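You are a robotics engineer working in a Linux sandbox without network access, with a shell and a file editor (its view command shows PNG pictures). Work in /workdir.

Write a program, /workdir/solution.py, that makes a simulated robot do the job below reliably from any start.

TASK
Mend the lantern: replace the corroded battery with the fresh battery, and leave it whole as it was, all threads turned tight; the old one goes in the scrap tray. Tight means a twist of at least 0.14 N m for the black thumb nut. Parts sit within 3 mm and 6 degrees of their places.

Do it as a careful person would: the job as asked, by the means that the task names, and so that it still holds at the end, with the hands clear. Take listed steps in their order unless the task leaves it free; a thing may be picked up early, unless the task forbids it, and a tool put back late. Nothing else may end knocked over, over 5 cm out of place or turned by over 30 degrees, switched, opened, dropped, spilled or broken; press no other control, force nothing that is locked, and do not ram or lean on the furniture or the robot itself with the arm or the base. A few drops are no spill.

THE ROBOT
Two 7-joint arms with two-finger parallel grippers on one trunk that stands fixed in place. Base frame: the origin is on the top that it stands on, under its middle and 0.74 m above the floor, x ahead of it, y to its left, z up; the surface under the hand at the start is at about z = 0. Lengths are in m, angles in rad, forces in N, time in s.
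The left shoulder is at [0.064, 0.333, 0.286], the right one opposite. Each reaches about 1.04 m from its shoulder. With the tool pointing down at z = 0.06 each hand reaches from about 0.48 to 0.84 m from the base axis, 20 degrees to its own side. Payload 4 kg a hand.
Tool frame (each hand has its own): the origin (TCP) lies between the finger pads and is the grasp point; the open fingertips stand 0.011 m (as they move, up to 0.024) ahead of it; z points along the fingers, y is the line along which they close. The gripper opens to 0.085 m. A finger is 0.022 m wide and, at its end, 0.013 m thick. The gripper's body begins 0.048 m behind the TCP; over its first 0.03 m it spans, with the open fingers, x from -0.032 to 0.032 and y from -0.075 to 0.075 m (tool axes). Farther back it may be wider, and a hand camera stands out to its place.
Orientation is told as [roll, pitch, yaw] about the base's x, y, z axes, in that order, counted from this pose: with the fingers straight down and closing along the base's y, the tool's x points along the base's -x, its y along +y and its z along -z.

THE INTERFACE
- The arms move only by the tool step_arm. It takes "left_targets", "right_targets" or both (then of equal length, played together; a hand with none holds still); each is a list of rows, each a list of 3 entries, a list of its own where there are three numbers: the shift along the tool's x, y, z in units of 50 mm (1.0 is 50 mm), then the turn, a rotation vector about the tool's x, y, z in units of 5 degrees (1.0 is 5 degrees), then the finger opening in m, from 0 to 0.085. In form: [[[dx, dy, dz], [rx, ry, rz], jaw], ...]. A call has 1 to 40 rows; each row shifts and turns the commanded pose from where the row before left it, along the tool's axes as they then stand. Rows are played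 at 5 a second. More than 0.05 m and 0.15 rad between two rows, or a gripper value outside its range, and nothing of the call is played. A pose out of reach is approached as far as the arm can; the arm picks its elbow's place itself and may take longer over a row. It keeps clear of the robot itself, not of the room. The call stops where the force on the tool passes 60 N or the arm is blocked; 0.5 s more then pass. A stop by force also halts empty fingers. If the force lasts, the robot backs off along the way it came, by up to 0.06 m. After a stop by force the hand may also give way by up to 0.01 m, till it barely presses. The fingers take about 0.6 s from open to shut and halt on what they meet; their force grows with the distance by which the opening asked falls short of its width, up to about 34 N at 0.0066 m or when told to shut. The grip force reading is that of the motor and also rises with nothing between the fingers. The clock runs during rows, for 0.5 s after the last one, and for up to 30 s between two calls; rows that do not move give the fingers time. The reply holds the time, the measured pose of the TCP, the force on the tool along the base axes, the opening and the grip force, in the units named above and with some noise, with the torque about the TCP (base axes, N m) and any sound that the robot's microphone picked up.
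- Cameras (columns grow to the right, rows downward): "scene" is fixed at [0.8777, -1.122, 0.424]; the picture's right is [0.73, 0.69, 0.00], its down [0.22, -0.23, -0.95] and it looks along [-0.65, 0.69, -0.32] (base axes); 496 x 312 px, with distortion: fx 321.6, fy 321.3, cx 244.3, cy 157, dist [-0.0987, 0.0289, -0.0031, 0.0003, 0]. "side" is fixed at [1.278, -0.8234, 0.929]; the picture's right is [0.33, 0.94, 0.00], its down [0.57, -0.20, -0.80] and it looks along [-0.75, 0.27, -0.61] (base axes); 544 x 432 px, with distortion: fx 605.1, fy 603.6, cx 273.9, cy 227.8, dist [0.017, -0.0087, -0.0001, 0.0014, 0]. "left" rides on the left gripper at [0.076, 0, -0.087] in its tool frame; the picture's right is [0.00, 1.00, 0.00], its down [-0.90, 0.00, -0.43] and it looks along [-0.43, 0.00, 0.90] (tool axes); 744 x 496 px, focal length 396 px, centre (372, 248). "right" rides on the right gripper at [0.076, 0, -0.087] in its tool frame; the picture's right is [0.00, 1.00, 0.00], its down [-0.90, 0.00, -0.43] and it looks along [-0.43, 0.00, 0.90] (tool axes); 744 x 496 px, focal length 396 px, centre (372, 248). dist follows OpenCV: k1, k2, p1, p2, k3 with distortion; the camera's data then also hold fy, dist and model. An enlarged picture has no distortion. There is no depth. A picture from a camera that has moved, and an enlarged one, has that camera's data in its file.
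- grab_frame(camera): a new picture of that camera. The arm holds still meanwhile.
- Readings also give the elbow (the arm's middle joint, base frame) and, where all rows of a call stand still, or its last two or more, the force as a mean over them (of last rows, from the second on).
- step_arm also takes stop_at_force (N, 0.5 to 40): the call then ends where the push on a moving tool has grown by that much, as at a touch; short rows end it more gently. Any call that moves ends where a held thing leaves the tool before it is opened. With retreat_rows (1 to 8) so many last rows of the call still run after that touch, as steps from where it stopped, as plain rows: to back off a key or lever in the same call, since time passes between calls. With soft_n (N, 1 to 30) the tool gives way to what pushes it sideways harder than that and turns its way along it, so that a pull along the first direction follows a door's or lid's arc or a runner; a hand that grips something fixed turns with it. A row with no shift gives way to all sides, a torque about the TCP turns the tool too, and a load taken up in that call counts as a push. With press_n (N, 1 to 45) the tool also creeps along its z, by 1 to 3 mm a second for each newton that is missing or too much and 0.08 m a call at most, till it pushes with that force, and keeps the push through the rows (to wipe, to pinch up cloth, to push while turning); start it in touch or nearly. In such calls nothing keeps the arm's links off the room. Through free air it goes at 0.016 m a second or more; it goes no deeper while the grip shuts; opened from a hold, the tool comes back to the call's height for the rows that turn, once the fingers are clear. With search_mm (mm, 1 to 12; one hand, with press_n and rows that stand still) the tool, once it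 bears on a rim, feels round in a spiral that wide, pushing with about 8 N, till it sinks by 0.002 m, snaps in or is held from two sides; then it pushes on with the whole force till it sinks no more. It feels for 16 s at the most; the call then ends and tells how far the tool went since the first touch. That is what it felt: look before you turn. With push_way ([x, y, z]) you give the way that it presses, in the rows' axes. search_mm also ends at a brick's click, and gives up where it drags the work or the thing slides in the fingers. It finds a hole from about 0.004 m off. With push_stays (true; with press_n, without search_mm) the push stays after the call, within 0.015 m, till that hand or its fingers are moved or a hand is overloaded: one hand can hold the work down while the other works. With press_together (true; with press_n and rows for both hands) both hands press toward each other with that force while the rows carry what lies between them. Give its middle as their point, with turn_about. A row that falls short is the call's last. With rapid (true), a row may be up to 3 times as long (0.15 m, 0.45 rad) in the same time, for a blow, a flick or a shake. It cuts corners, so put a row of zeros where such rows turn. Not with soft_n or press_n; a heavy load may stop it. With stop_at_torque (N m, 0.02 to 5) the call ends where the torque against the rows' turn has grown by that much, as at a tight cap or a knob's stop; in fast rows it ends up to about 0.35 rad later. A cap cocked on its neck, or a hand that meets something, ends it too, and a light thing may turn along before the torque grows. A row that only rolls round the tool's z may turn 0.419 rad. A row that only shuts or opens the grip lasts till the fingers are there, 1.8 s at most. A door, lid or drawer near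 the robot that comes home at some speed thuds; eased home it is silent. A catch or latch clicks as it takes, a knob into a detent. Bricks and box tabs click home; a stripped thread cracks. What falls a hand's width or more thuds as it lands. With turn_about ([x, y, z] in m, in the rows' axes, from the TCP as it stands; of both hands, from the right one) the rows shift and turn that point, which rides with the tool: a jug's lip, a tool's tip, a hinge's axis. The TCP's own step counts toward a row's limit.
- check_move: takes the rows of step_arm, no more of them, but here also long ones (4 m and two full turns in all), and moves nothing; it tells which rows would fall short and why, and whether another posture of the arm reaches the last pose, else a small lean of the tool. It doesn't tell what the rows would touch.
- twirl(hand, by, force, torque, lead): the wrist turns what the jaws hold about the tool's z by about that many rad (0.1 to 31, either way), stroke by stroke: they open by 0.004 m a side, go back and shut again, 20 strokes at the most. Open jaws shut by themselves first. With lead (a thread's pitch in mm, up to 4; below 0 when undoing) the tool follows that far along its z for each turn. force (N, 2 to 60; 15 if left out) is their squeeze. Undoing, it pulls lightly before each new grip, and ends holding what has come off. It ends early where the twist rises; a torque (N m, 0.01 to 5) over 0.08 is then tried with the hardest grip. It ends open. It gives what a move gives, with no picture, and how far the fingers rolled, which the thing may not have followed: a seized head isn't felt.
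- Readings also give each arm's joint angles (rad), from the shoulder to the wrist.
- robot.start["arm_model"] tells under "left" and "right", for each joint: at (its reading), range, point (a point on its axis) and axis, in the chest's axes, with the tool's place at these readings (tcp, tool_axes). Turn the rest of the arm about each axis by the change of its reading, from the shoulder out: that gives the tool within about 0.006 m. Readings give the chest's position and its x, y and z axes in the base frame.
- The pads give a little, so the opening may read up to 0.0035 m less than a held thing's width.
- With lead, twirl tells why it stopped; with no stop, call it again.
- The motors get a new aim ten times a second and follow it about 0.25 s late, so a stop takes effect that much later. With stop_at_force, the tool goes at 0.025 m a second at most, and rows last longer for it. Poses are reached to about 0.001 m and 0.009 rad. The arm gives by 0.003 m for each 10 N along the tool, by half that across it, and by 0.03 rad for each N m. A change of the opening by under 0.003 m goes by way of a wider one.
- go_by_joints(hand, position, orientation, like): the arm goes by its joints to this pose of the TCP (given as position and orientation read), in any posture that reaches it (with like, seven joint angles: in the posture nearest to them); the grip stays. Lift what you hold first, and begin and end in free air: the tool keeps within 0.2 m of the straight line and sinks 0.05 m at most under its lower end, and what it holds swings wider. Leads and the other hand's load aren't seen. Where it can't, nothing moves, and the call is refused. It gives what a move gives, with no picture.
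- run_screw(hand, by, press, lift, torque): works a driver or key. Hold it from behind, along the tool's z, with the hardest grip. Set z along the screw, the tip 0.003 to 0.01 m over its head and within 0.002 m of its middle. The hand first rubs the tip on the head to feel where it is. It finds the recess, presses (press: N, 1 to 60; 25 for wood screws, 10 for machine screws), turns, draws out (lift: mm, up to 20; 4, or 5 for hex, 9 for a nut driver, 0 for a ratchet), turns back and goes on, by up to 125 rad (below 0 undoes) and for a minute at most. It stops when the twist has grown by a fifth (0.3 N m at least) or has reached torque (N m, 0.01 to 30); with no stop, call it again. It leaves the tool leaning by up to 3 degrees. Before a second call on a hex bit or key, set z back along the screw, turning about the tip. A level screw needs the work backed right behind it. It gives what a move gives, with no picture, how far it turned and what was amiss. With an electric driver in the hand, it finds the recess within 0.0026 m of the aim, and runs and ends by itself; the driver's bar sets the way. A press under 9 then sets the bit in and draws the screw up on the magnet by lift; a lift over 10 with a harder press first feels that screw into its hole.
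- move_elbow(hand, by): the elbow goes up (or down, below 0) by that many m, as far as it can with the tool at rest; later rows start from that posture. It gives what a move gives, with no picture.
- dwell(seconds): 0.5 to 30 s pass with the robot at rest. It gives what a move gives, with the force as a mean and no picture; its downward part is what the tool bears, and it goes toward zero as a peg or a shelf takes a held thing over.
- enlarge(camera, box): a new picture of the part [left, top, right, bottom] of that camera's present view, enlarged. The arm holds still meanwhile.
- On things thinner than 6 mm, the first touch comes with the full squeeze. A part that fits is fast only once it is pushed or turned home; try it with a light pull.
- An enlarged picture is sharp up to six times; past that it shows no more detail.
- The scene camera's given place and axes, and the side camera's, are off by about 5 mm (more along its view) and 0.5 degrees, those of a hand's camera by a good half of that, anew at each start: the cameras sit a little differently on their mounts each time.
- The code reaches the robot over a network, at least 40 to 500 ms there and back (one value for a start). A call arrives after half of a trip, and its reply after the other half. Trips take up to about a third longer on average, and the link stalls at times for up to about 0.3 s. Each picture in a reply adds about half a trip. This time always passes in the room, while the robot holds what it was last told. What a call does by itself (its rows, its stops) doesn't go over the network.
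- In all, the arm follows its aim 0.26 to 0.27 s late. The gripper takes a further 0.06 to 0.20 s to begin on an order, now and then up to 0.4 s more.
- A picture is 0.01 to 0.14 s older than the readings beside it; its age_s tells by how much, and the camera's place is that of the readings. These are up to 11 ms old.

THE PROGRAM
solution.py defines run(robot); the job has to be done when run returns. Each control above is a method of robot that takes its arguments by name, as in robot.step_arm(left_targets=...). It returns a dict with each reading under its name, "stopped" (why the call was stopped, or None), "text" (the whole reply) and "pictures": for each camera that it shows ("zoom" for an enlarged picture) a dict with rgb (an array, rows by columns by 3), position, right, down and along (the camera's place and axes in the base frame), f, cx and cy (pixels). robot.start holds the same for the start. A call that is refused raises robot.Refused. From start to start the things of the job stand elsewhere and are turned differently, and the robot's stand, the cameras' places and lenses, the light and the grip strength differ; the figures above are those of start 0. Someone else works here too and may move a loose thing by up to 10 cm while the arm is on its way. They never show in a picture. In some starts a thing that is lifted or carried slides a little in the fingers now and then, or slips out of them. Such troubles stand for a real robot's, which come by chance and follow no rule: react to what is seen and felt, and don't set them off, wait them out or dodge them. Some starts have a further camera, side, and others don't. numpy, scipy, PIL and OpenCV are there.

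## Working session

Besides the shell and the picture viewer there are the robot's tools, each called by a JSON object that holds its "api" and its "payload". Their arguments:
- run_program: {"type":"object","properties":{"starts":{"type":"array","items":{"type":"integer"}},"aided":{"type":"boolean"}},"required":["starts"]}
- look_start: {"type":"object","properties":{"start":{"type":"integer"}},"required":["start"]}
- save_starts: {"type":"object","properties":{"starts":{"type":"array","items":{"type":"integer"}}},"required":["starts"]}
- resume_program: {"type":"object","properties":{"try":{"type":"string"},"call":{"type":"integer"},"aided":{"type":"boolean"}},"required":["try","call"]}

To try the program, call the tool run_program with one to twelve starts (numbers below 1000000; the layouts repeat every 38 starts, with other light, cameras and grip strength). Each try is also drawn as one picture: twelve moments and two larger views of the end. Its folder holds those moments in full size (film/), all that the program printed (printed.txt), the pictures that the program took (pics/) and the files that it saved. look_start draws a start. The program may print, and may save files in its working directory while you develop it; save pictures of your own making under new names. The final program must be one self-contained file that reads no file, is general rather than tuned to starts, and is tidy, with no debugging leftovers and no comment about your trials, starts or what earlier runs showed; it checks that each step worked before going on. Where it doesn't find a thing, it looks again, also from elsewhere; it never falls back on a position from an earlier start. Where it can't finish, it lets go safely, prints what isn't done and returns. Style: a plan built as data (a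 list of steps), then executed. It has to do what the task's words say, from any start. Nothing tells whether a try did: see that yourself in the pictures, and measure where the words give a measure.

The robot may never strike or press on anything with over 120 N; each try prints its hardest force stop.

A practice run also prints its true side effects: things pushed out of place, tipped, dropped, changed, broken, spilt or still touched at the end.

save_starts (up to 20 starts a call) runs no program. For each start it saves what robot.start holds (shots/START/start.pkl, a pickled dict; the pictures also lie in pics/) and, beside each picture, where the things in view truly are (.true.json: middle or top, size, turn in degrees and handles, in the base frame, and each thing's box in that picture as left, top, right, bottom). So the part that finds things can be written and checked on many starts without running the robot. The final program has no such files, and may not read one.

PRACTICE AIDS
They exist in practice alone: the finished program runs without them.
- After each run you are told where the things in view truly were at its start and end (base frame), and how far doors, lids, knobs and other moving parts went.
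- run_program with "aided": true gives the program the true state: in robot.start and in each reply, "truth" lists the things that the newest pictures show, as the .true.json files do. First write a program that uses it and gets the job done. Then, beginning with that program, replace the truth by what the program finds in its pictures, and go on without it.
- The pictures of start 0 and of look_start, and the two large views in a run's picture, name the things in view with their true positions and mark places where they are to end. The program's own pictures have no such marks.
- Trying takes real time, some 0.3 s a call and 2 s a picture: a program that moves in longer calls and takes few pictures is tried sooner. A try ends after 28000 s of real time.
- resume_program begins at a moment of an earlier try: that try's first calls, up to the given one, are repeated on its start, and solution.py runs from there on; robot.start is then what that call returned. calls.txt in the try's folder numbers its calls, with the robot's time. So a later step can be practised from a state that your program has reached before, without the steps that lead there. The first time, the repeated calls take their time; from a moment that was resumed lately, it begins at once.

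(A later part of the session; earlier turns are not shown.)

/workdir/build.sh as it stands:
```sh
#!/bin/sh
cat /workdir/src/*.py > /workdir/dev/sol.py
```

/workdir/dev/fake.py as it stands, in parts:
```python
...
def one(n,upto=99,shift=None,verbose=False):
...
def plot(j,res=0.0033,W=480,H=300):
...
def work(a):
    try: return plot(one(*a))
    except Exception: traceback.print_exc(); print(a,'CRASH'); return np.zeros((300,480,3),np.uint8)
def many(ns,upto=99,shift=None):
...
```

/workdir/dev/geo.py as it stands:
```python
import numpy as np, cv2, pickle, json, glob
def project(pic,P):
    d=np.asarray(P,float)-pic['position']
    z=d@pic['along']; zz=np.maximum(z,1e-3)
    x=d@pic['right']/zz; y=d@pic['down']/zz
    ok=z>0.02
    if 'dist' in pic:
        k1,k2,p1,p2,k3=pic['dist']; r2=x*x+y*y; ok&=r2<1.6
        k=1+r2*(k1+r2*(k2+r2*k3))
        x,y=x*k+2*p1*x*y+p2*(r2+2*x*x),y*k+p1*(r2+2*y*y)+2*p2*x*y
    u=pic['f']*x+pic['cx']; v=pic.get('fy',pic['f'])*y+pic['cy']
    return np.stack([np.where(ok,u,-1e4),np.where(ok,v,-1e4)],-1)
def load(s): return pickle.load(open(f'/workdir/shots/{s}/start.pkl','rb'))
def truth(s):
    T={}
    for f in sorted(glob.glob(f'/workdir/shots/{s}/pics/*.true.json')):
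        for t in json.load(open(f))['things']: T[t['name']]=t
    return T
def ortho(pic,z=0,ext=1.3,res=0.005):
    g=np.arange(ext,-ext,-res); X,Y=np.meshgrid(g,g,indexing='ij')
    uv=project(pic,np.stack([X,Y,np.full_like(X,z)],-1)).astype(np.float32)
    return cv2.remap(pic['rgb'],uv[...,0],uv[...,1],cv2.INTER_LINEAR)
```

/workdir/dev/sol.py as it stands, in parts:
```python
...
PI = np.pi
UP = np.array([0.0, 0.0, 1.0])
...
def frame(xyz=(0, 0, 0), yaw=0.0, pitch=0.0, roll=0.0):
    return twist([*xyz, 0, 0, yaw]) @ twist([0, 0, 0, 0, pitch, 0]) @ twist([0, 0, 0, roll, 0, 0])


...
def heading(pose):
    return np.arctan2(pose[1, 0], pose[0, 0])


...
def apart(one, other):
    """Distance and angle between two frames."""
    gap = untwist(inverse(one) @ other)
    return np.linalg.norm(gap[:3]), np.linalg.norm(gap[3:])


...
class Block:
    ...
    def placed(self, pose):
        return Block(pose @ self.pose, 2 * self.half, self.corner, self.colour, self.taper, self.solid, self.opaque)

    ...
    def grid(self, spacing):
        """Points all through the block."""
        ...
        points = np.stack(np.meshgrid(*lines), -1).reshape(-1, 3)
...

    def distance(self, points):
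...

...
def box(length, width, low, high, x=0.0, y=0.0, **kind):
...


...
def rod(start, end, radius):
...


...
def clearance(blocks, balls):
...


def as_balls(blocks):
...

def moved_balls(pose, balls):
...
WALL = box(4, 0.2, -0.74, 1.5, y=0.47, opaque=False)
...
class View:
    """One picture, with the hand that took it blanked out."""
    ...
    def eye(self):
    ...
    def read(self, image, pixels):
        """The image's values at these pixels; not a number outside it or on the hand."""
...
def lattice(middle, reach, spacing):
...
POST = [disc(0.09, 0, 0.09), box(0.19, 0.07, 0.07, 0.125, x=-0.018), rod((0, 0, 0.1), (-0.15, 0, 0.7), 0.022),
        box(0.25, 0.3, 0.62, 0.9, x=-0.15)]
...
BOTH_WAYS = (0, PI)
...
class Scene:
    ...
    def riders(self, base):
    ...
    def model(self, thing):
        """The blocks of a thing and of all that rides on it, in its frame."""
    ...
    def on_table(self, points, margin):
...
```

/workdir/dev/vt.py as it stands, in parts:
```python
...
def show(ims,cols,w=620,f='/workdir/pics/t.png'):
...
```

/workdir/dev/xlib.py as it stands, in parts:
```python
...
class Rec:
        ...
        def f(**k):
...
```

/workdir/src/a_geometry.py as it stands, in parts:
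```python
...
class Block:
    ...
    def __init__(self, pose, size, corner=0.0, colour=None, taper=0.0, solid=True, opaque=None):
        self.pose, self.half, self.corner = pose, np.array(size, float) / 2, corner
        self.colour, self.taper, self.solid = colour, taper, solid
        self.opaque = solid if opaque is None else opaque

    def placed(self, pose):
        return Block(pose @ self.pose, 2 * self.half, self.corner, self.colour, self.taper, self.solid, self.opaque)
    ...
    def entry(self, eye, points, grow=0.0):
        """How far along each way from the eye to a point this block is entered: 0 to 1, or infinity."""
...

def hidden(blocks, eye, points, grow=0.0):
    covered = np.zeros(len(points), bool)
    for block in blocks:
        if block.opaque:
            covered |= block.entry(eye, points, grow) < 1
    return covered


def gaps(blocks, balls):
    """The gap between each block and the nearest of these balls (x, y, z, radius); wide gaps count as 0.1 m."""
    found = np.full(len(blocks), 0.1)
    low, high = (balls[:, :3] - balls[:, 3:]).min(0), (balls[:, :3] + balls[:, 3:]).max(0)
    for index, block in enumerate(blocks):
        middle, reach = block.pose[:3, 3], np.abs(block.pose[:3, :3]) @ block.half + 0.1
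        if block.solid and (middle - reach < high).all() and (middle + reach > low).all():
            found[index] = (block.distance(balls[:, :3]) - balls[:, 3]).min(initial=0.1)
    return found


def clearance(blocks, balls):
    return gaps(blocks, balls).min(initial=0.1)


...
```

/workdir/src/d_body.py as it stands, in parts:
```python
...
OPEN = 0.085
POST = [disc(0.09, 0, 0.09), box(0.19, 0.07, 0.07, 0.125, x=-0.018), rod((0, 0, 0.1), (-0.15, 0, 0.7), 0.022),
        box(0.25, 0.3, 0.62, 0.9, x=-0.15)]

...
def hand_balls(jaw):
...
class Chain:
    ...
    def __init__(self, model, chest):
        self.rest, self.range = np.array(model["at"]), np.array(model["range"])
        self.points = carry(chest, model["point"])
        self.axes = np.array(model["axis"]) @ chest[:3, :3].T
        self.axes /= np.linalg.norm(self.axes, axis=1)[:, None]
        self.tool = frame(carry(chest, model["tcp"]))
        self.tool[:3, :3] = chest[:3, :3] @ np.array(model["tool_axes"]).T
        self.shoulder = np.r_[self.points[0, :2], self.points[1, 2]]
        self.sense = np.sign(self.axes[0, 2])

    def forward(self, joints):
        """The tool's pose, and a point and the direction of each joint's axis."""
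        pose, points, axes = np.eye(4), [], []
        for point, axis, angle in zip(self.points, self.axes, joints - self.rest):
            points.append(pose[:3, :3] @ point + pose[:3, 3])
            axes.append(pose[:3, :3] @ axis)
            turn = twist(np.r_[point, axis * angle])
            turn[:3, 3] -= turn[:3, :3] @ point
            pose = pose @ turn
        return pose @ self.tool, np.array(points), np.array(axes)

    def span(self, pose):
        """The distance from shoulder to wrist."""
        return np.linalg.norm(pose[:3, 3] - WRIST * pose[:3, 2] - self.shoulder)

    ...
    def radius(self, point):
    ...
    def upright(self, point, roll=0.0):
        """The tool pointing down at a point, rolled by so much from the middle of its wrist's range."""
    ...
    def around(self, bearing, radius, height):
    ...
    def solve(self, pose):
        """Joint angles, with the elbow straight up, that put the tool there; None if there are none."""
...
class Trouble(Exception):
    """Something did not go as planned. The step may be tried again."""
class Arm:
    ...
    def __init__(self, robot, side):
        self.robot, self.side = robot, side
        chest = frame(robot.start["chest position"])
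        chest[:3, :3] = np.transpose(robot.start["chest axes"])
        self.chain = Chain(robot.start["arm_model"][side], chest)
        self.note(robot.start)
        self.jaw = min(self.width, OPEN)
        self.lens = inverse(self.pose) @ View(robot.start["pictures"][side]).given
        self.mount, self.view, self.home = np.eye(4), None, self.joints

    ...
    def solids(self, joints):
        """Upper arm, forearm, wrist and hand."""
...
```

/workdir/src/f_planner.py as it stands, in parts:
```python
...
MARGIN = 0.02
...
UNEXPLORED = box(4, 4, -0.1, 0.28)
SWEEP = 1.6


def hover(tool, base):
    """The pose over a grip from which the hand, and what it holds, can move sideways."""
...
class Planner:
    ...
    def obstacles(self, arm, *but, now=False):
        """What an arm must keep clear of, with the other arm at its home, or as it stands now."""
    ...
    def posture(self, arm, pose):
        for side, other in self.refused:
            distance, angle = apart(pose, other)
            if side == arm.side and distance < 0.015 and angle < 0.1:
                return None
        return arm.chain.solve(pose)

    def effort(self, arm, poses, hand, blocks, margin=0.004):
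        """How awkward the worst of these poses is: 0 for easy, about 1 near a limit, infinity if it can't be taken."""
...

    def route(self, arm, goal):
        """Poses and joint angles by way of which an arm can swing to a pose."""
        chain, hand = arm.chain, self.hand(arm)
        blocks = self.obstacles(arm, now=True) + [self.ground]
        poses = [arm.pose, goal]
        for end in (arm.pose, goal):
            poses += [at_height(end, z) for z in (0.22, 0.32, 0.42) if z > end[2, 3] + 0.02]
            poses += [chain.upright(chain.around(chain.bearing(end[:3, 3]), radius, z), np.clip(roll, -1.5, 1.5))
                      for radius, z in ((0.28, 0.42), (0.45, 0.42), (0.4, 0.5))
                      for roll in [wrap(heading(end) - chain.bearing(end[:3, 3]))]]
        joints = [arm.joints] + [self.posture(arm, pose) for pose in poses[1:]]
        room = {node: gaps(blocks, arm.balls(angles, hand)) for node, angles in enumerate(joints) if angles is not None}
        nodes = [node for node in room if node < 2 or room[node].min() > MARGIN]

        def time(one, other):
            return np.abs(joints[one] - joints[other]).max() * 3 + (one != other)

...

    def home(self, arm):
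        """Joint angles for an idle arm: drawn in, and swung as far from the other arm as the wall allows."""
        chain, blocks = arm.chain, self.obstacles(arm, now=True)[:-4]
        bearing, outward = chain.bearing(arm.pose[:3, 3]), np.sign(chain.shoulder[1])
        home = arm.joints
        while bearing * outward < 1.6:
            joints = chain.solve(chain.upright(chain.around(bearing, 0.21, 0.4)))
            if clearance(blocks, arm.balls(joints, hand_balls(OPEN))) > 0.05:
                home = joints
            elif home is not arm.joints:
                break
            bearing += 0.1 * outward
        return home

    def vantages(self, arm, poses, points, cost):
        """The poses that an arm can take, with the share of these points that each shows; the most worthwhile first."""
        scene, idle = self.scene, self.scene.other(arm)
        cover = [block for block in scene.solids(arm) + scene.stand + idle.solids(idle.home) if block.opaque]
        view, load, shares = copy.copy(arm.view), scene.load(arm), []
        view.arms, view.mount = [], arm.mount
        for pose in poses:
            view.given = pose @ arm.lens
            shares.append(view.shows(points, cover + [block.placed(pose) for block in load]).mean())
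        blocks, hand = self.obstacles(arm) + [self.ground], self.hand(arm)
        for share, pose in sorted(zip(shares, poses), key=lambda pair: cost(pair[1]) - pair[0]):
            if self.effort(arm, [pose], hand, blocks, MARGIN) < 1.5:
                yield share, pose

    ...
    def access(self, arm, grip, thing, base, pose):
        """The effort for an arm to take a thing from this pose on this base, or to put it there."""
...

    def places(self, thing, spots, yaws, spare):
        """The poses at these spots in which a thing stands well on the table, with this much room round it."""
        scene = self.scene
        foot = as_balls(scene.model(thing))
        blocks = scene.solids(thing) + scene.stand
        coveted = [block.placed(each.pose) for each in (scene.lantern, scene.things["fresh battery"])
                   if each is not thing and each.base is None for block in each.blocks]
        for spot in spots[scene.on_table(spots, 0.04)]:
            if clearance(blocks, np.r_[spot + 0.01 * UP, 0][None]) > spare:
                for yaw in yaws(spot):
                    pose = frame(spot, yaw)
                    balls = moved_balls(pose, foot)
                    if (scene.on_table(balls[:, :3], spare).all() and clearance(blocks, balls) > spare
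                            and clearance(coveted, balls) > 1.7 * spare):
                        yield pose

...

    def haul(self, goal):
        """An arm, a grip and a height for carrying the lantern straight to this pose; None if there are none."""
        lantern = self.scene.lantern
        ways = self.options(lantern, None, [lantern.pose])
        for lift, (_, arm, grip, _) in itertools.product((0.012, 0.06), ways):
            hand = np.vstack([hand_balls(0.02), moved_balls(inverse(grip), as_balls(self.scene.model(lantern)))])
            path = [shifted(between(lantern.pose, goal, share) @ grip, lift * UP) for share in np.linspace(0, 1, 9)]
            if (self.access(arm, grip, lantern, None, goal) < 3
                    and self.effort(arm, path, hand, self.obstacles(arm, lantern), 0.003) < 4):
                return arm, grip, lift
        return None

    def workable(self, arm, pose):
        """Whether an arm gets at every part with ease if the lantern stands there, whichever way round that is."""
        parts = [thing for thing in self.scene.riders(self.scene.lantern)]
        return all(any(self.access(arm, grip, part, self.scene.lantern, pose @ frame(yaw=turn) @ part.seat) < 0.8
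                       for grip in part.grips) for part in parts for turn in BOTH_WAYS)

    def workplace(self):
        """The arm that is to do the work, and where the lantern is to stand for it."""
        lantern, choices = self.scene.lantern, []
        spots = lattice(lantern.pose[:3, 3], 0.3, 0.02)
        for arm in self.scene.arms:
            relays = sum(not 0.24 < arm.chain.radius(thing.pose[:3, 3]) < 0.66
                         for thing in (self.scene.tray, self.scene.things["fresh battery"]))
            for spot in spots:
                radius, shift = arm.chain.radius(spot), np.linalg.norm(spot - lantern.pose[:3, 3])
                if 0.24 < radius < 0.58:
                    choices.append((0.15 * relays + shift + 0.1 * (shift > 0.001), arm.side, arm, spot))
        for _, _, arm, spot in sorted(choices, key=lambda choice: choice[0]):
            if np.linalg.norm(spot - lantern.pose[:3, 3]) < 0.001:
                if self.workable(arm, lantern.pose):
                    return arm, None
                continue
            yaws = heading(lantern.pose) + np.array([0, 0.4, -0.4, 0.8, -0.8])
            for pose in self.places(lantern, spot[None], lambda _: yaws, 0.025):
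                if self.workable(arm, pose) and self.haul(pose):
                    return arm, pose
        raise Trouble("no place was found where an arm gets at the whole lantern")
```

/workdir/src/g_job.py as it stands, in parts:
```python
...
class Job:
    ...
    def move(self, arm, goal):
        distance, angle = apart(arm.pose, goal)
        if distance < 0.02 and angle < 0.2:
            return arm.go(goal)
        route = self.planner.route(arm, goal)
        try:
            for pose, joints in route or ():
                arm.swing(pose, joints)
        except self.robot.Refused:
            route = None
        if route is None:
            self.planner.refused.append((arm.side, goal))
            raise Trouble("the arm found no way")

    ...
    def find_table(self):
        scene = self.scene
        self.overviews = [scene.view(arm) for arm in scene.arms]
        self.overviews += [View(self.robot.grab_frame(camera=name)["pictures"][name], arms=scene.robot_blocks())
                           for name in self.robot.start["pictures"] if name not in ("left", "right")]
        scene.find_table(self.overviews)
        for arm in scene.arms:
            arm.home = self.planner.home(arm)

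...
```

View /workdir/pics/t.png

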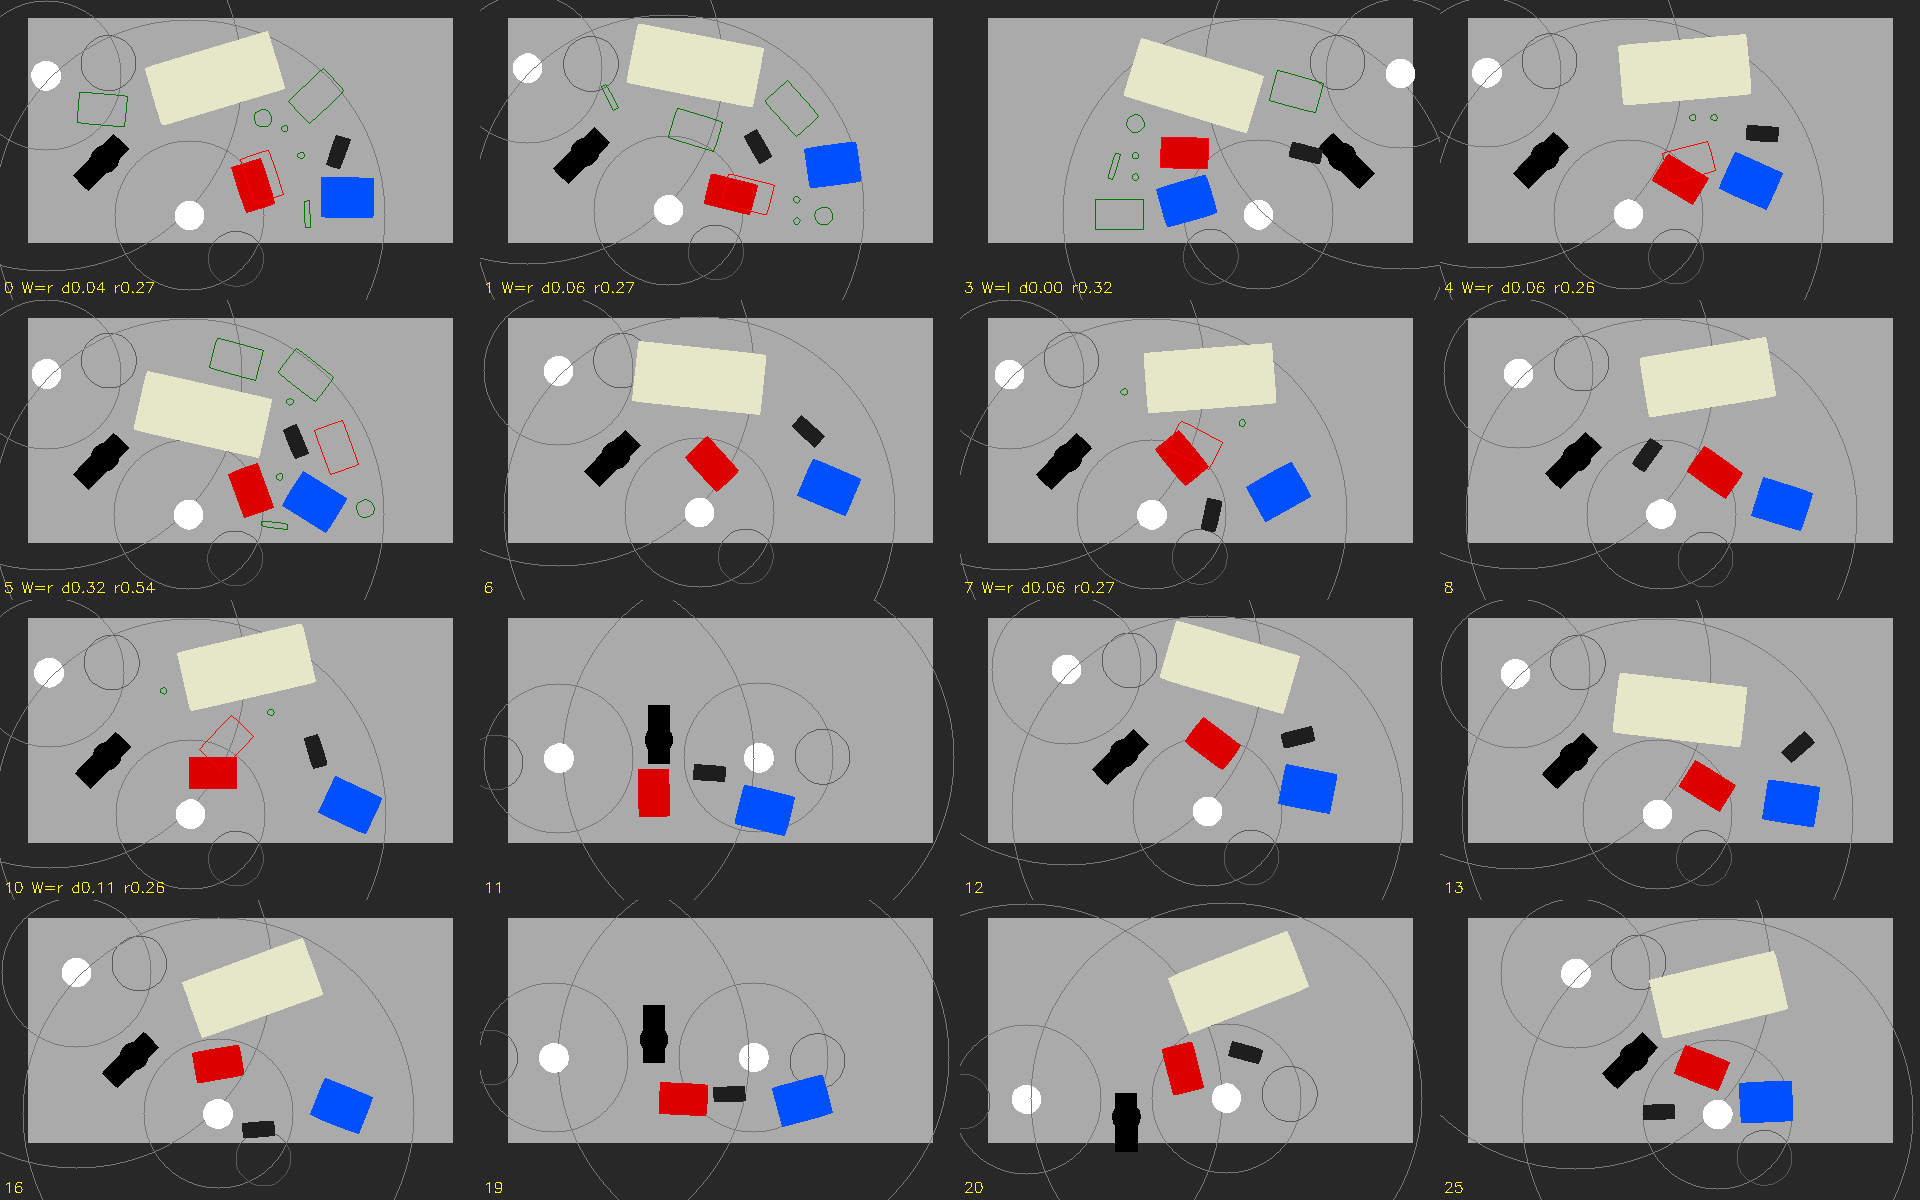

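```bash
cd /workdir/dev && cat > t2.py <<'E'
from vt import *
import geo
ims=[]
for s in range(38):
    st=geo.load(s)
    for n in('scene','side'):
        v=View(st['pictures'][n]); p=v.project(np.array([[-0.15,0,0.7]]))[0]
        if 0<p[0]<v.rgb.shape[1] and 25<p[1]<v.rgb.shape[0]:
            im=cv2.resize(v.rgb,None,fx=2,fy=2,interpolation=cv2.INTER_CUBIC)
            for b in POST:
                h=cv2.convexHull((v.project(b.grid(0.02))*2).astype(np.int32)); cv2.polylines(im,[h],True,(255,0,255),1)
            ims.append(im); print(s,n,p)
show(ims[:9],3)
E
python t2.py
```

```text
3 side [382.18038639  28.0550353 ]
18 side [ 75.48475449 129.23547159]
19 side [136.76741977  34.20961095]
20 side [ 91.43537594 131.13399964]
21 scene [164.46452745  31.73913137]
24 scene [135.47154383  25.54118446]
25 side [47.27546742 70.89175379]
26 side [102.8605297   25.99491713]
27 scene [108.72019416  25.27657549]
34 scene [139.79729304  31.33220037]
34 side [73.14435277 49.40860098]
```

View /workdir/pics/t.png

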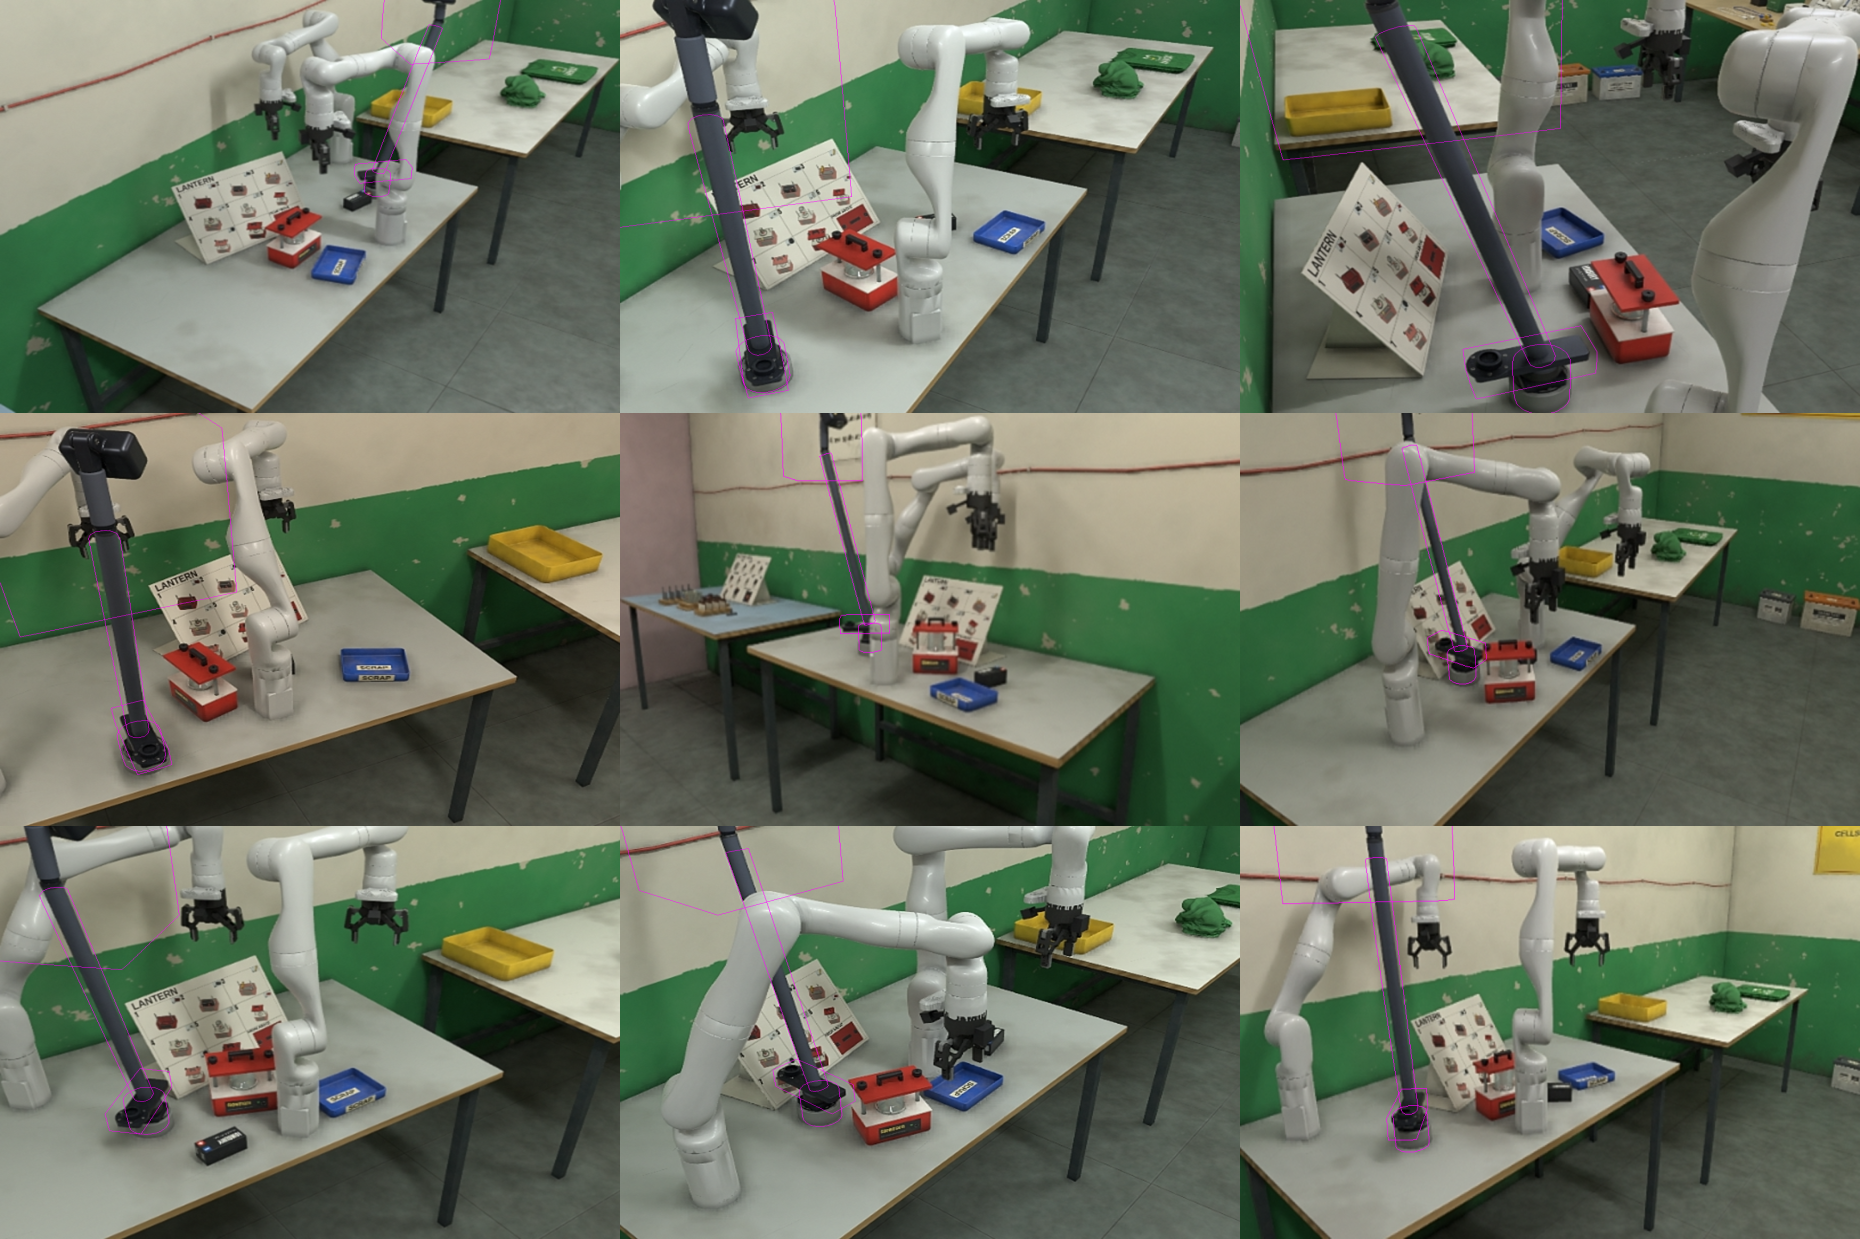

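```bash
cd /workdir && python - <<'E'
p='src/d_body.py'; s=open(p).read()
s=s.replace('''rod((0, 0, 0.1), (-0.15, 0, 0.7), 0.022),
        box(0.25, 0.3, 0.62, 0.9, x=-0.15)]''','''rod((0, 0, 0.1), (-0.175, 0, 0.8), 0.022),
        box(0.14, 0.15, 0.75, 0.88, x=-0.14)]''')
s=s.replace("self.mount, self.view, self.home = np.eye(4), None, self.joints","self.mount, self.view, self.home, self.sector = np.eye(4), None, self.joints, (-PI, PI)")
open(p,'w').write(s)
p='src/f_planner.py'; s=open(p).read()
s=s.replace('''        return arm.chain.solve(pose)
''','''        within = arm.sector[0] < arm.chain.bearing(pose[:3, 3]) < arm.sector[1]
        return arm.chain.solve(pose) if within else None
''')
i=s.index("    def home(self"); k=s.index("    def vantages(")
s=s[:i]+'''    def allot(self, arm):
        """Sets how far an arm can swing round, and its home: drawn in, as far from the other arm as the wall allows."""
        chain, blocks = arm.chain, self.scene.stand + [WALL.placed(self.scene.table)]
        postures = {bearing: chain.solve(chain.upright(chain.around(bearing, 0.21, 0.4)))
                    for bearing in np.arange(-3, 3.01, 0.1)}
        runs = [list(run) for free, run in itertools.groupby(postures, key=lambda bearing: clearance(
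            blocks, arm.balls(postures[bearing], hand_balls(OPEN))) > MARGIN + 0.01) if free]
        if runs:
            run = min(runs, key=lambda run: np.abs(run - chain.bearing(arm.pose[:3, 3])).min())
            arm.sector = run[0] - 0.3, run[-1] + 0.3
            arm.home = postures[min(run[1:-1] or run, key=lambda b: abs(b - np.sign(chain.shoulder[1]) * PI / 2))]

'''+s[k:]
s=s.replace('''            if self.effort(arm, [pose], hand, blocks, MARGIN) < 1.5:
''','''            if self.effort(arm, [pose], hand, blocks, MARGIN) < 1.5 and self.route(arm, pose):
''')
s=s.replace('''    def route(self, arm, goal):
        """Poses and joint angles by way of which an arm can swing to a pose."""
        chain, hand = arm.chain, self.hand(arm)
        blocks = self.obstacles(arm, now=True) + [self.ground]''','''    def route(self, arm, goal, now=False):
        """Poses and joint angles by way of which an arm can swing to a pose; None if there is no way."""
        chain, hand = arm.chain, self.hand(arm)
        blocks = self.obstacles(arm, now=now) + [self.ground]''')
s=s.replace('''for radius, z in ((0.28, 0.42), (0.45, 0.42), (0.4, 0.5))''','''for radius, z in ((0.21, 0.4), (0.33, 0.42), (0.48, 0.42))''')
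i=s.index("    def places(self"); k=s.index("    def haul(")
s=s[:i]+'''    def places(self, thing, spots, costs, yaws):
        """Poses at these spots in which a thing stands free on the table, with the effort that each is worth.

        Cheap and roomy ones come first.
        """
        scene = self.scene
        foot, blocks = as_balls(scene.model(thing)), scene.solids(thing) + scene.stand
        wanted = [block.placed(each.pose) for each in (scene.lantern, scene.things["fresh battery"])
                  if each is not thing and each.base is None and thing is not scene.lantern for block in each.blocks]
        room = np.min([block.distance(spots + 0.01 * UP) for block in blocks if block.solid], 0)
        choices = [(costs[index] + penalty, index, spare, limit) for penalty, spare, limit in ROOMINESS
                   for index in np.flatnonzero(scene.on_table(spots, 0.03) & (room > spare + foot[:, 1].max()))]
        for _, index, spare, limit in sorted(choices):
            for yaw in yaws(spots[index]):
                pose = frame(spots[index], yaw)
                balls = moved_balls(pose, foot)
                if (scene.on_table(balls[:, :3], max(spare, 0.02)).all() and clearance(blocks, balls) > spare
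                        and clearance(wanted, balls) > 1.6 * spare):
                    yield pose, limit

    def parking(self, thing, arm, grip, takers):
        """A free place where an arm with this grip can set a thing down, and one of the takers can get at it."""
        spots = lattice(arm.chain.shoulder * (1, 1, 0), 0.7, 0.025)

        def off_middle(each):
            return np.abs(np.hypot(*(spots - each.chain.shoulder).T[:2]) - 0.43)

        def yaws(spot):
            return arm.chain.bearing(spot) - heading(grip) + np.array([0, 0.8, -0.8, 1.6, -1.6, 2.2, -2.2])

        strain = np.maximum(off_middle(arm), np.min([off_middle(taker) for _, taker, _ in takers], 0))
        costs = 0.5 * np.hypot(*(spots - thing.pose[:3, 3]).T[:2]) + 8 * strain ** 2
        for pose, limit in self.places(thing, spots[strain < 0.26], costs[strain < 0.26], yaws):
            if (self.access(arm, grip, thing, None, pose) < limit
                    and any(self.access(taker, hold, thing, None, pose) < limit for _, taker, hold in takers)
                    and (not thing.held or self.route(arm, hover(pose @ grip, None)))):
                return pose
        return None

'''+s[k:]
i=s.index("    def workable(self")
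s=s[:i]+'''    def workable(self, arm, pose, limit):
        """Whether an arm gets at every part if the lantern stands there, whichever way round that is."""
        lantern = self.scene.lantern
        return all(any(self.access(arm, grip, part, lantern, pose @ frame(yaw=turn) @ part.seat) < limit
                       for grip in part.grips) for part in self.scene.riders(lantern) for turn in BOTH_WAYS)

    def workplace(self):
        """The arm that is to do the work, and where the lantern is to go for it (None if it can stay)."""
        lantern, choices = self.scene.lantern, []
        middle = lantern.pose[:3, 3]
        for arm in self.scene.arms:
            relays = 0.15 * sum(not 0.24 < arm.chain.radius(thing.pose[:3, 3]) < 0.66
                                for thing in (self.scene.tray, self.scene.things["fresh battery"]))
            if arm.chain.radius(middle) < 0.6 and self.workable(arm, lantern.pose, 0.9):
                choices.append((relays, arm, None))
                continue
            spots = np.array([spot for spot in lattice(middle, 0.5, 0.02) if 0.24 < arm.chain.radius(spot) < 0.58])
            for pose, limit in self.places(lantern, spots, np.linalg.norm(spots - middle, axis=1),
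                                           lambda _: heading(lantern.pose) + np.array([0, 0.4, -0.4, 0.8, -0.8])):
                cost = relays + 0.1 + apart(lantern.pose, pose)[0]
                if cost > min([choice[0] for choice in choices] + [0.9]):
                    break
                if self.workable(arm, pose, min(limit, 1.2)) and self.haul(pose):
                    choices.append((cost, arm, pose))
                    break
        if not choices:
            raise Trouble("no place was found where an arm gets at the whole lantern")
        return min(choices, key=lambda choice: choice[0])[1:]
'''
s=s.replace("SWEEP = 1.6\n","SWEEP = 1.6\nROOMINESS = [(0.0, 0.035, 0.8), (0.15, 0.022, 1.2), (0.5, 0.013, 3.0)]\n")
s=s.replace("        for arm in self.scene.arms:\n            relays","        for arm in sorted(self.scene.arms, key=lambda each: abs(each.chain.radius(middle) - 0.35)):\n            relays")
open(p,'w').write(s)
p='src/g_job.py'; s=open(p).read()
s=s.replace("arm.home = self.planner.home(arm)","self.planner.allot(arm)").replace("route = self.planner.route(arm, goal)","route = self.planner.route(arm, goal, now=True)")
open(p,'w').write(s)
E
./build.sh; cd dev; python t2.py >/dev/null; cp ../pics/t.png ../pics/t2.png; time python fake.py "[0,4,5,6,7,8,10,12,13,16,25,30]" 2>&1 | cut -c1-250
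```

```text
Still running in the background as job /tmp/bash_jobs.1000/a47d13304ff1 (pid 3640).
```

View /workdir/pics/t.png

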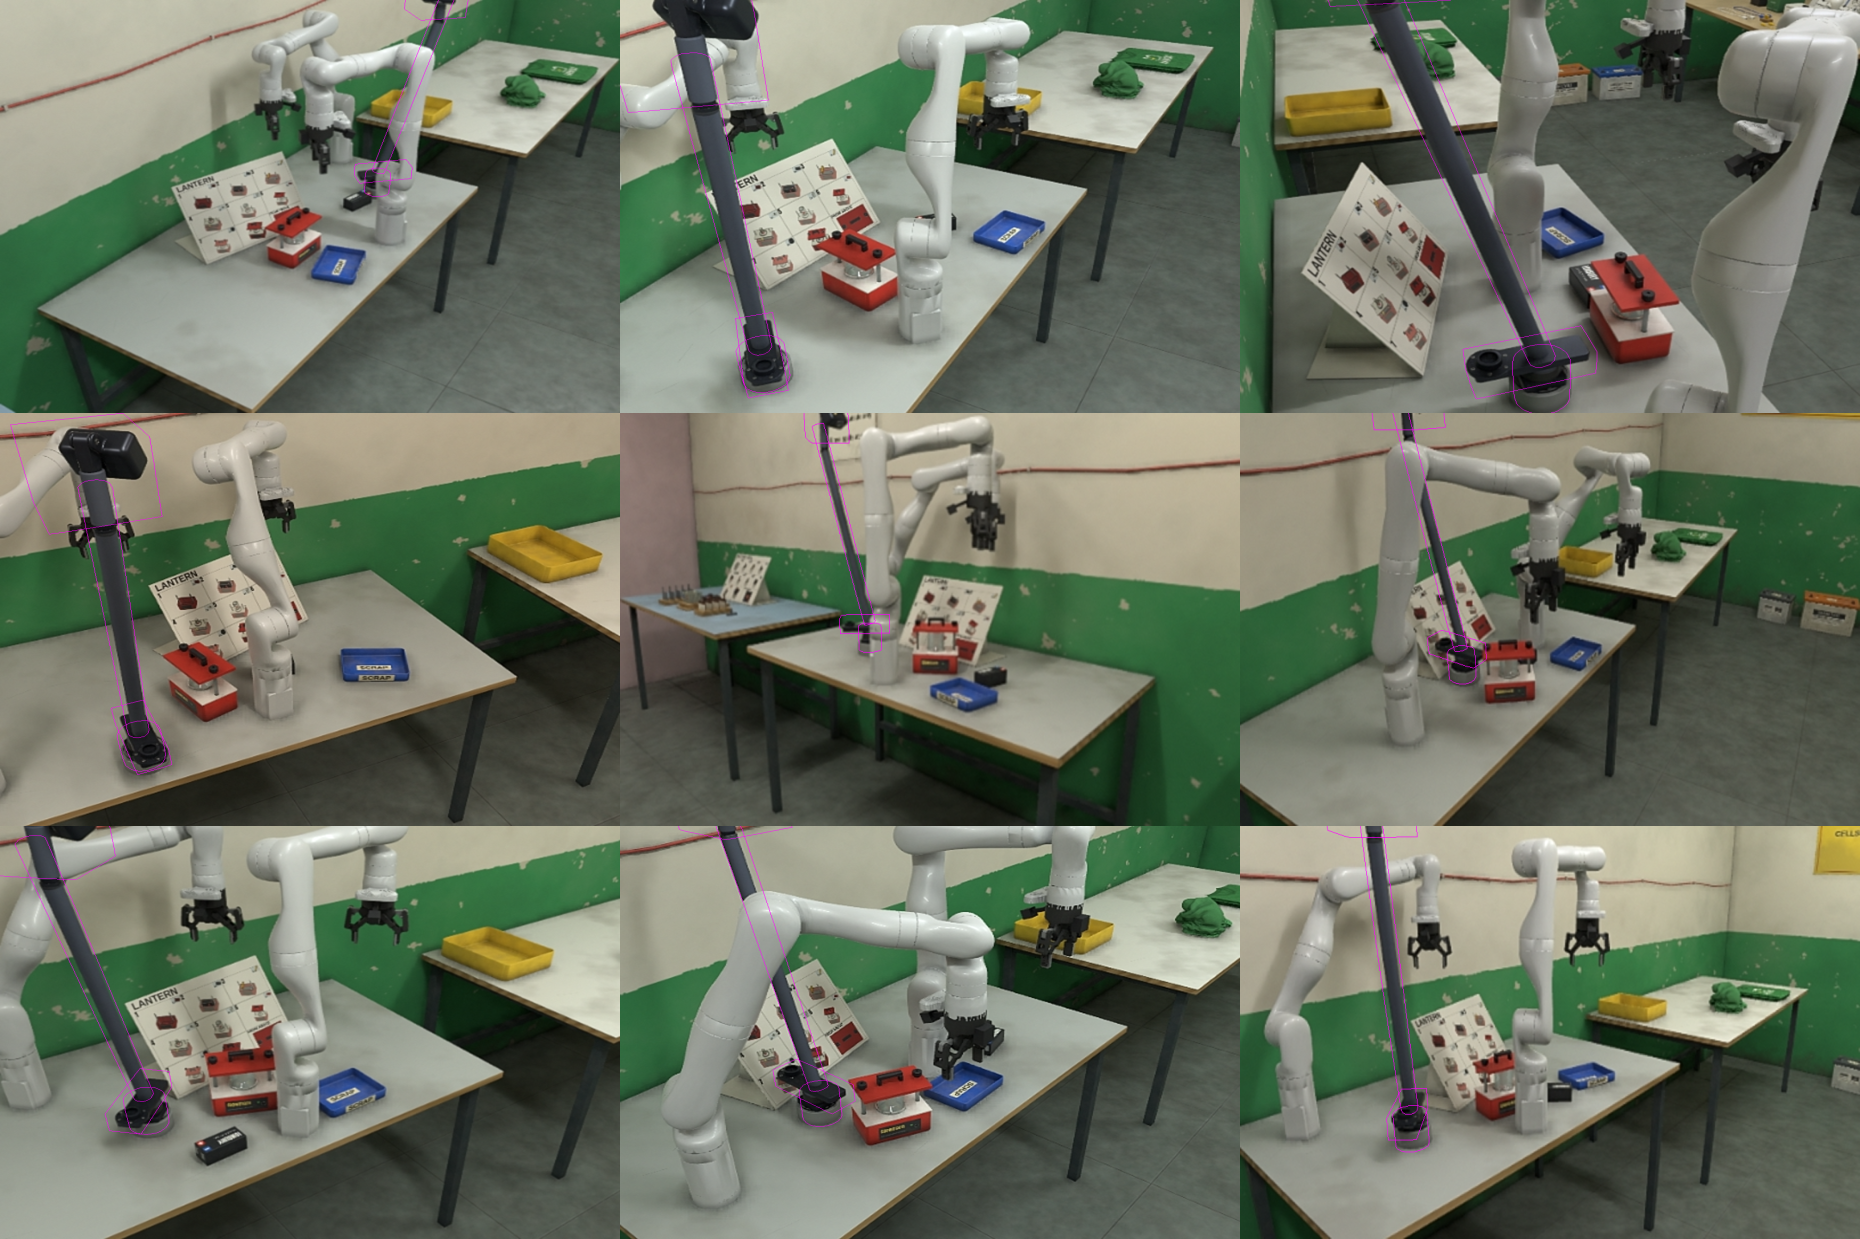

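```bash
kill -- -$(cat /tmp/bash_jobs.1000/a47d13304ff1/pid); cat /tmp/bash_jobs.1000/a47d13304ff1/stdout; cd /workdir/dev; cat > t1.py <<'E'
from fake import *
import cProfile,pstats,signal
def h(*a): raise KeyboardInterrupt
signal.signal(signal.SIGALRM,h); signal.alarm(100)
pr=cProfile.Profile(); pr.enable()
try: one(int(sys.argv[1]),int(sys.argv[2]),verbose=True)
except KeyboardInterrupt: pass
pr.disable(); pstats.Stats(pr).sort_stats('cumtime').print_stats(28)
E
python t1.py 4 9 | cut -c1-170
```

```text
find the table t=6 cpu 5.7
find the things on it t=65 cpu 8.5
make room to work on the lantern t=124 cpu 3.1
true up the hand's camera t=124 cpu 0.0
take off the first nut t=258 cpu 0.7
take off the second nut t=393 cpu 0.8
take off the hood t=435 cpu 1.7
take off the globe t=475 cpu 0.5
take off the deck t=521 cpu 1.3
4 OK t=521 pics 28 cpu 22 5 W=r d0.06 r0.26 fir>r(0.49,-0.36) sec>r(0.46,-0.28) hoo>r(0.24,0.02) glo>r(0.39,-0.23) dec>r(0.09,0.12) 
         4695293 function calls (4693574 primitive calls) in 22.320 seconds

   Ordered by: cumulative time
   List reduced from 465 to 28 due to restriction <28>

   ncalls  tottime  percall  cumtime  percall filename:lineno(function)
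        1    0.000    0.000   22.321   22.321 /workdir/dev/fake.py:69(one)
        1    0.000    0.000    8.514    8.514 /workdir/dev/sol.py:1122(survey)
        1    0.000    0.000    8.514    8.514 /workdir/dev/sol.py:1112(find)
        1    0.004    0.004    8.432    8.432 /workdir/dev/sol.py:1092(scan)
       41    0.011    0.000    8.356    0.204 /workdir/dev/sol.py:836(route)
     1771    0.008    0.000    7.829    0.004 {built-in method builtins.all}
       26    0.016    0.001    7.329    0.282 /workdir/dev/sol.py:885(vantages)
      126    0.003    0.000    6.103    0.048 /workdir/dev/sol.py:853(free)
     2875    0.019    0.000    6.085    0.002 /workdir/dev/sol.py:855(<genexpr>)
        1    0.000    0.000    5.748    5.748 /workdir/dev/sol.py:1083(find_table)
     3803    1.719    0.000    5.053    0.001 /workdir/dev/sol.py:175(gaps)
        2    0.000    0.000    5.000    2.500 /workdir/dev/fake.py:44(ft)
        1    0.002    0.002    5.000    5.000 /workdir/dev/sol.py:735(find_table)
        5    0.000    0.000    4.942    0.988 /workdir/dev/sol.py:1386(take_off)
        1    0.008    0.008    4.545    4.545 /workdir/dev/sol.py:401(candidates)
      144    0.025    0.000    4.484    0.031 /workdir/dev/sol.py:408(score)
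     7562    1.393    0.000    4.442    0.001 /workdir/dev/sol.py:477(forward)
     1430    0.057    0.000    3.882    0.003 /workdir/dev/sol.py:298(shows)
        5    0.000    0.000    3.750    0.750 /workdir/dev/sol.py:1260(set_aside)
     1430    0.143    0.000    3.435    0.002 /workdir/dev/sol.py:167(hidden)
       17    0.000    0.000    3.416    0.201 /workdir/dev/sol.py:1077(travel)
       22    0.001    0.000    3.399    0.154 /workdir/dev/sol.py:1058(move)
    18621    1.975    0.000    3.289    0.000 /workdir/dev/sol.py:126(entry)
     3654    0.101    0.000    3.125    0.001 /workdir/dev/sol.py:566(balls)
        1    0.000    0.000    3.095    3.095 /workdir/dev/sol.py:1377(make_room)
     1728    0.220    0.000    3.070    0.002 /workdir/dev/sol.py:412(<genexpr>)
      941    0.229    0.000    3.066    0.003 /workdir/dev/sol.py:505(solve)
      775    0.004    0.000    2.499    0.003 /workdir/dev/sol.py:815(posture)
```

```bash
cd /workdir && python - <<'E'
p='src/d_body.py'; s=open(p).read()
i=s.index("        pose, points, axes = np.eye(4), [], []"); k=s.index("    def span(")
s=s[:i]+'''        angles = (joints - self.rest)[:, None, None]
        turns = np.eye(4) + np.sin(angles) * self.screws + (1 - np.cos(angles)) * (self.screws @ self.screws)
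        poses = np.array(list(itertools.accumulate(turns, np.matmul)))
        points, axes = (np.einsum("nij,nj->ni", poses[:, :3, :3], each) for each in (self.points, self.axes))
        return poses[-1] @ self.tool, points + poses[:, :3, 3], axes

'''+s[k:]
s=s.replace('''        self.tool = frame(''','''        self.screws = np.zeros((7, 4, 4))
        self.screws[:, :3, :3] = np.cross(np.eye(3), self.axes[:, None])
        self.screws[:, :3, 3] = np.cross(self.points, self.axes)
        self.tool = frame(''')
open(p,'w').write(s)
p='src/a_geometry.py'; s=open(p).read()
s=s.replace('''        self.opaque = solid if opaque is None else opaque
''','''        self.opaque = solid if opaque is None else opaque
        self.bounds = pose[:3, 3] + np.outer((-1, 1), np.abs(pose[:3, :3]) @ self.half)
''')
i=s.index("def gaps("); k=s.index("def clearance(")
s=s[:i]+'''def near(blocks, points, within):
    """The numbers of the blocks that may come this near to the box round the points."""
    bounds = np.reshape([block.bounds for block in blocks], (-1, 2, 3))
    return np.flatnonzero(((bounds[:, 0] < points.max(0) + within) & (bounds[:, 1] > points.min(0) - within)).all(1))


def gaps(blocks, balls):
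    """The gap between each block and the nearest of these balls (x, y, z, radius); wide gaps count as 0.07 m."""
    found = np.full(len(blocks), 0.07)
    for group in (balls[balls[:, 3] > 0], balls[balls[:, 3] == 0]):
        for index in near(blocks, group[:, :3], 0.07 + group[:, 3].max()) if len(group) else ():
            if blocks[index].solid:
                found[index] = (blocks[index].distance(group[:, :3]) - group[:, 3]).min(initial=found[index])
    return found


'''+s[k:]
s=s.replace("min(initial=0.1)","min(initial=0.07)")
i=s.index("def hidden("); k=s.index("def near(")
hid='''def hidden(blocks, eye, points, grow=0.0):
    covered = np.zeros(len(points), bool)
    for index in near(blocks, np.vstack([points, eye]), grow):
        if blocks[index].opaque:
            covered |= blocks[index].entry(eye, points, grow) < 1
    return covered


'''
s=s[:i]+s[k:]
s=s.replace("def gaps(",hid+"def gaps(")
open(p,'w').write(s)
p='dev/fake.py'; s=open(p).read()
s=s.replace("""    try: return plot(one(*a))
""","""    import signal
    def h(*a): raise TimeoutError
    signal.signal(signal.SIGALRM,h); signal.alarm(120)
    try: return plot(one(*a))
""").replace("traceback.print_exc(); print(a,'CRASH')","print(a,'CRASH',[(f.name,f.lineno) for f in traceback.extract_tb(sys.exc_info()[2])][2:10],repr(sys.exc_info()[1]),flush=True)")
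open(p,'w').write(s)
E
./build.sh; cd dev; time timeout 550 python -u fake.py "[0,5,6,7,8,10,12,13,16,25,30,31]" > /tmp/f.txt 2>&1; cut -c1-250 /tmp/f.txt
```

```text
0 OK t=1298 pics 89 cpu 21 5 W=r d0.04 r0.27 fir>r(0.41,-0.53) sec>r(0.46,-0.33) hoo>r(0.58,-0.35) glo>r(0.46,-0.45) dec>r(0.11,0.12) bar>r(0.38,-0.25) 
5 OK t=1337 pics 89 cpu 22 5 W=r d0.31 r0.53 fir>r(0.56,-0.30) sec>r(0.61,-0.35) hoo>r(0.54,-0.10) glo>r(0.34,-0.43) dec>r(0.09,0.12) bar>r(0.64,-0.25) 
6 OK t=1412 pics 89 cpu 25 5 W=r d0.15 r0.29 fir>r(0.41,-0.43) sec>r(0.53,-0.25) hoo>r(0.06,0.15) glo>r(0.28,-0.58) dec>r(-0.22,-0.03) bar>r(0.13,-0.00) 
7 OK t=1356 pics 92 cpu 27 5 W=r d0.06 r0.27 fir>r(0.46,-0.33) sec>r(0.29,0.02) hoo>r(0.19,0.04) glo>r(0.46,-0.41) dec>r(0.59,-0.51) bar>r(0.06,0.12) fre>r(0.24,-0.53) 
10 OK t=1309 pics 89 cpu 22 5 W=r d0.11 r0.26 fir>r(0.46,-0.25) sec>r(0.46,-0.33) hoo>r(0.26,0.02) glo>r(0.41,-0.40) dec>r(0.11,0.12) bar>r(0.36,-0.53) 
8 OK t=1419 pics 92 cpu 24 5 W=r d0.04 r0.26 fir>r(0.46,-0.43) sec>r(0.46,-0.31) hoo>r(0.56,-0.43) glo>r(0.51,-0.58) dec>r(0.21,0.04) bar>r(0.06,0.12) fre>r(-0.22,-0.06) 
13 OK t=1344 pics 89 cpu 23 5 W=r d0.08 r0.27 fir>r(0.48,-0.40) sec>r(0.53,-0.35) hoo>r(0.11,0.12) glo>r(0.61,-0.35) dec>r(0.48,-0.00) bar>r(0.23,-0.53) 
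12 OK t=1375 pics 89 cpu 27 5 W=r d0.04 r0.27 fir>r(0.23,0.02) sec>r(0.16,0.04) hoo>r(0.06,0.14) glo>r(0.56,-0.31) dec>r(-0.22,-0.03) bar>r(0.36,-0.26) 
   25 put in the fresh battery : the arm found no way
   25 put in the fresh battery : the arm found no way
   25 put in the fresh battery : the arm found no way
25 FAIL t=857 pics 43 cpu 26 5 W=l d0.02 r0.52 fir>l(0.36,0.13) sec>l(-0.21,0.03) hoo>l(-0.29,0.11) glo>l(0.04,-0.09) dec>l(-0.36,0.26) bar>l(-0.11,0.11) cor>l(0.29,0.21) fre>r(-0.24,-0.05) 
16 OK t=1393 pics 92 cpu 31 5 W=r d0.16 r0.26 fir>r(0.46,-0.33) sec>r(0.46,-0.41) hoo>r(0.56,-0.41) glo>r(0.18,0.04) dec>r(0.08,0.17) bar>r(0.53,-0.58) fre>r(0.33,-0.46) 
(30, 99, None) CRASH [('make_room', 1388), ('workplace', 1037), ('workable', 1018), ('<genexpr>', 1018), ('<genexpr>', 1018), ('access', 938), ('effort', 833), ('posture', 827)] TimeoutError()
(31, 99, None) CRASH [('make_room', 1388), ('workplace', 1037), ('workable', 1018), ('<genexpr>', 1018), ('<genexpr>', 1018), ('access', 938), ('effort', 834), ('balls', 576)] TimeoutError()
real	4m5.471s
user	8m1.779s
sys	0m0.492s
```

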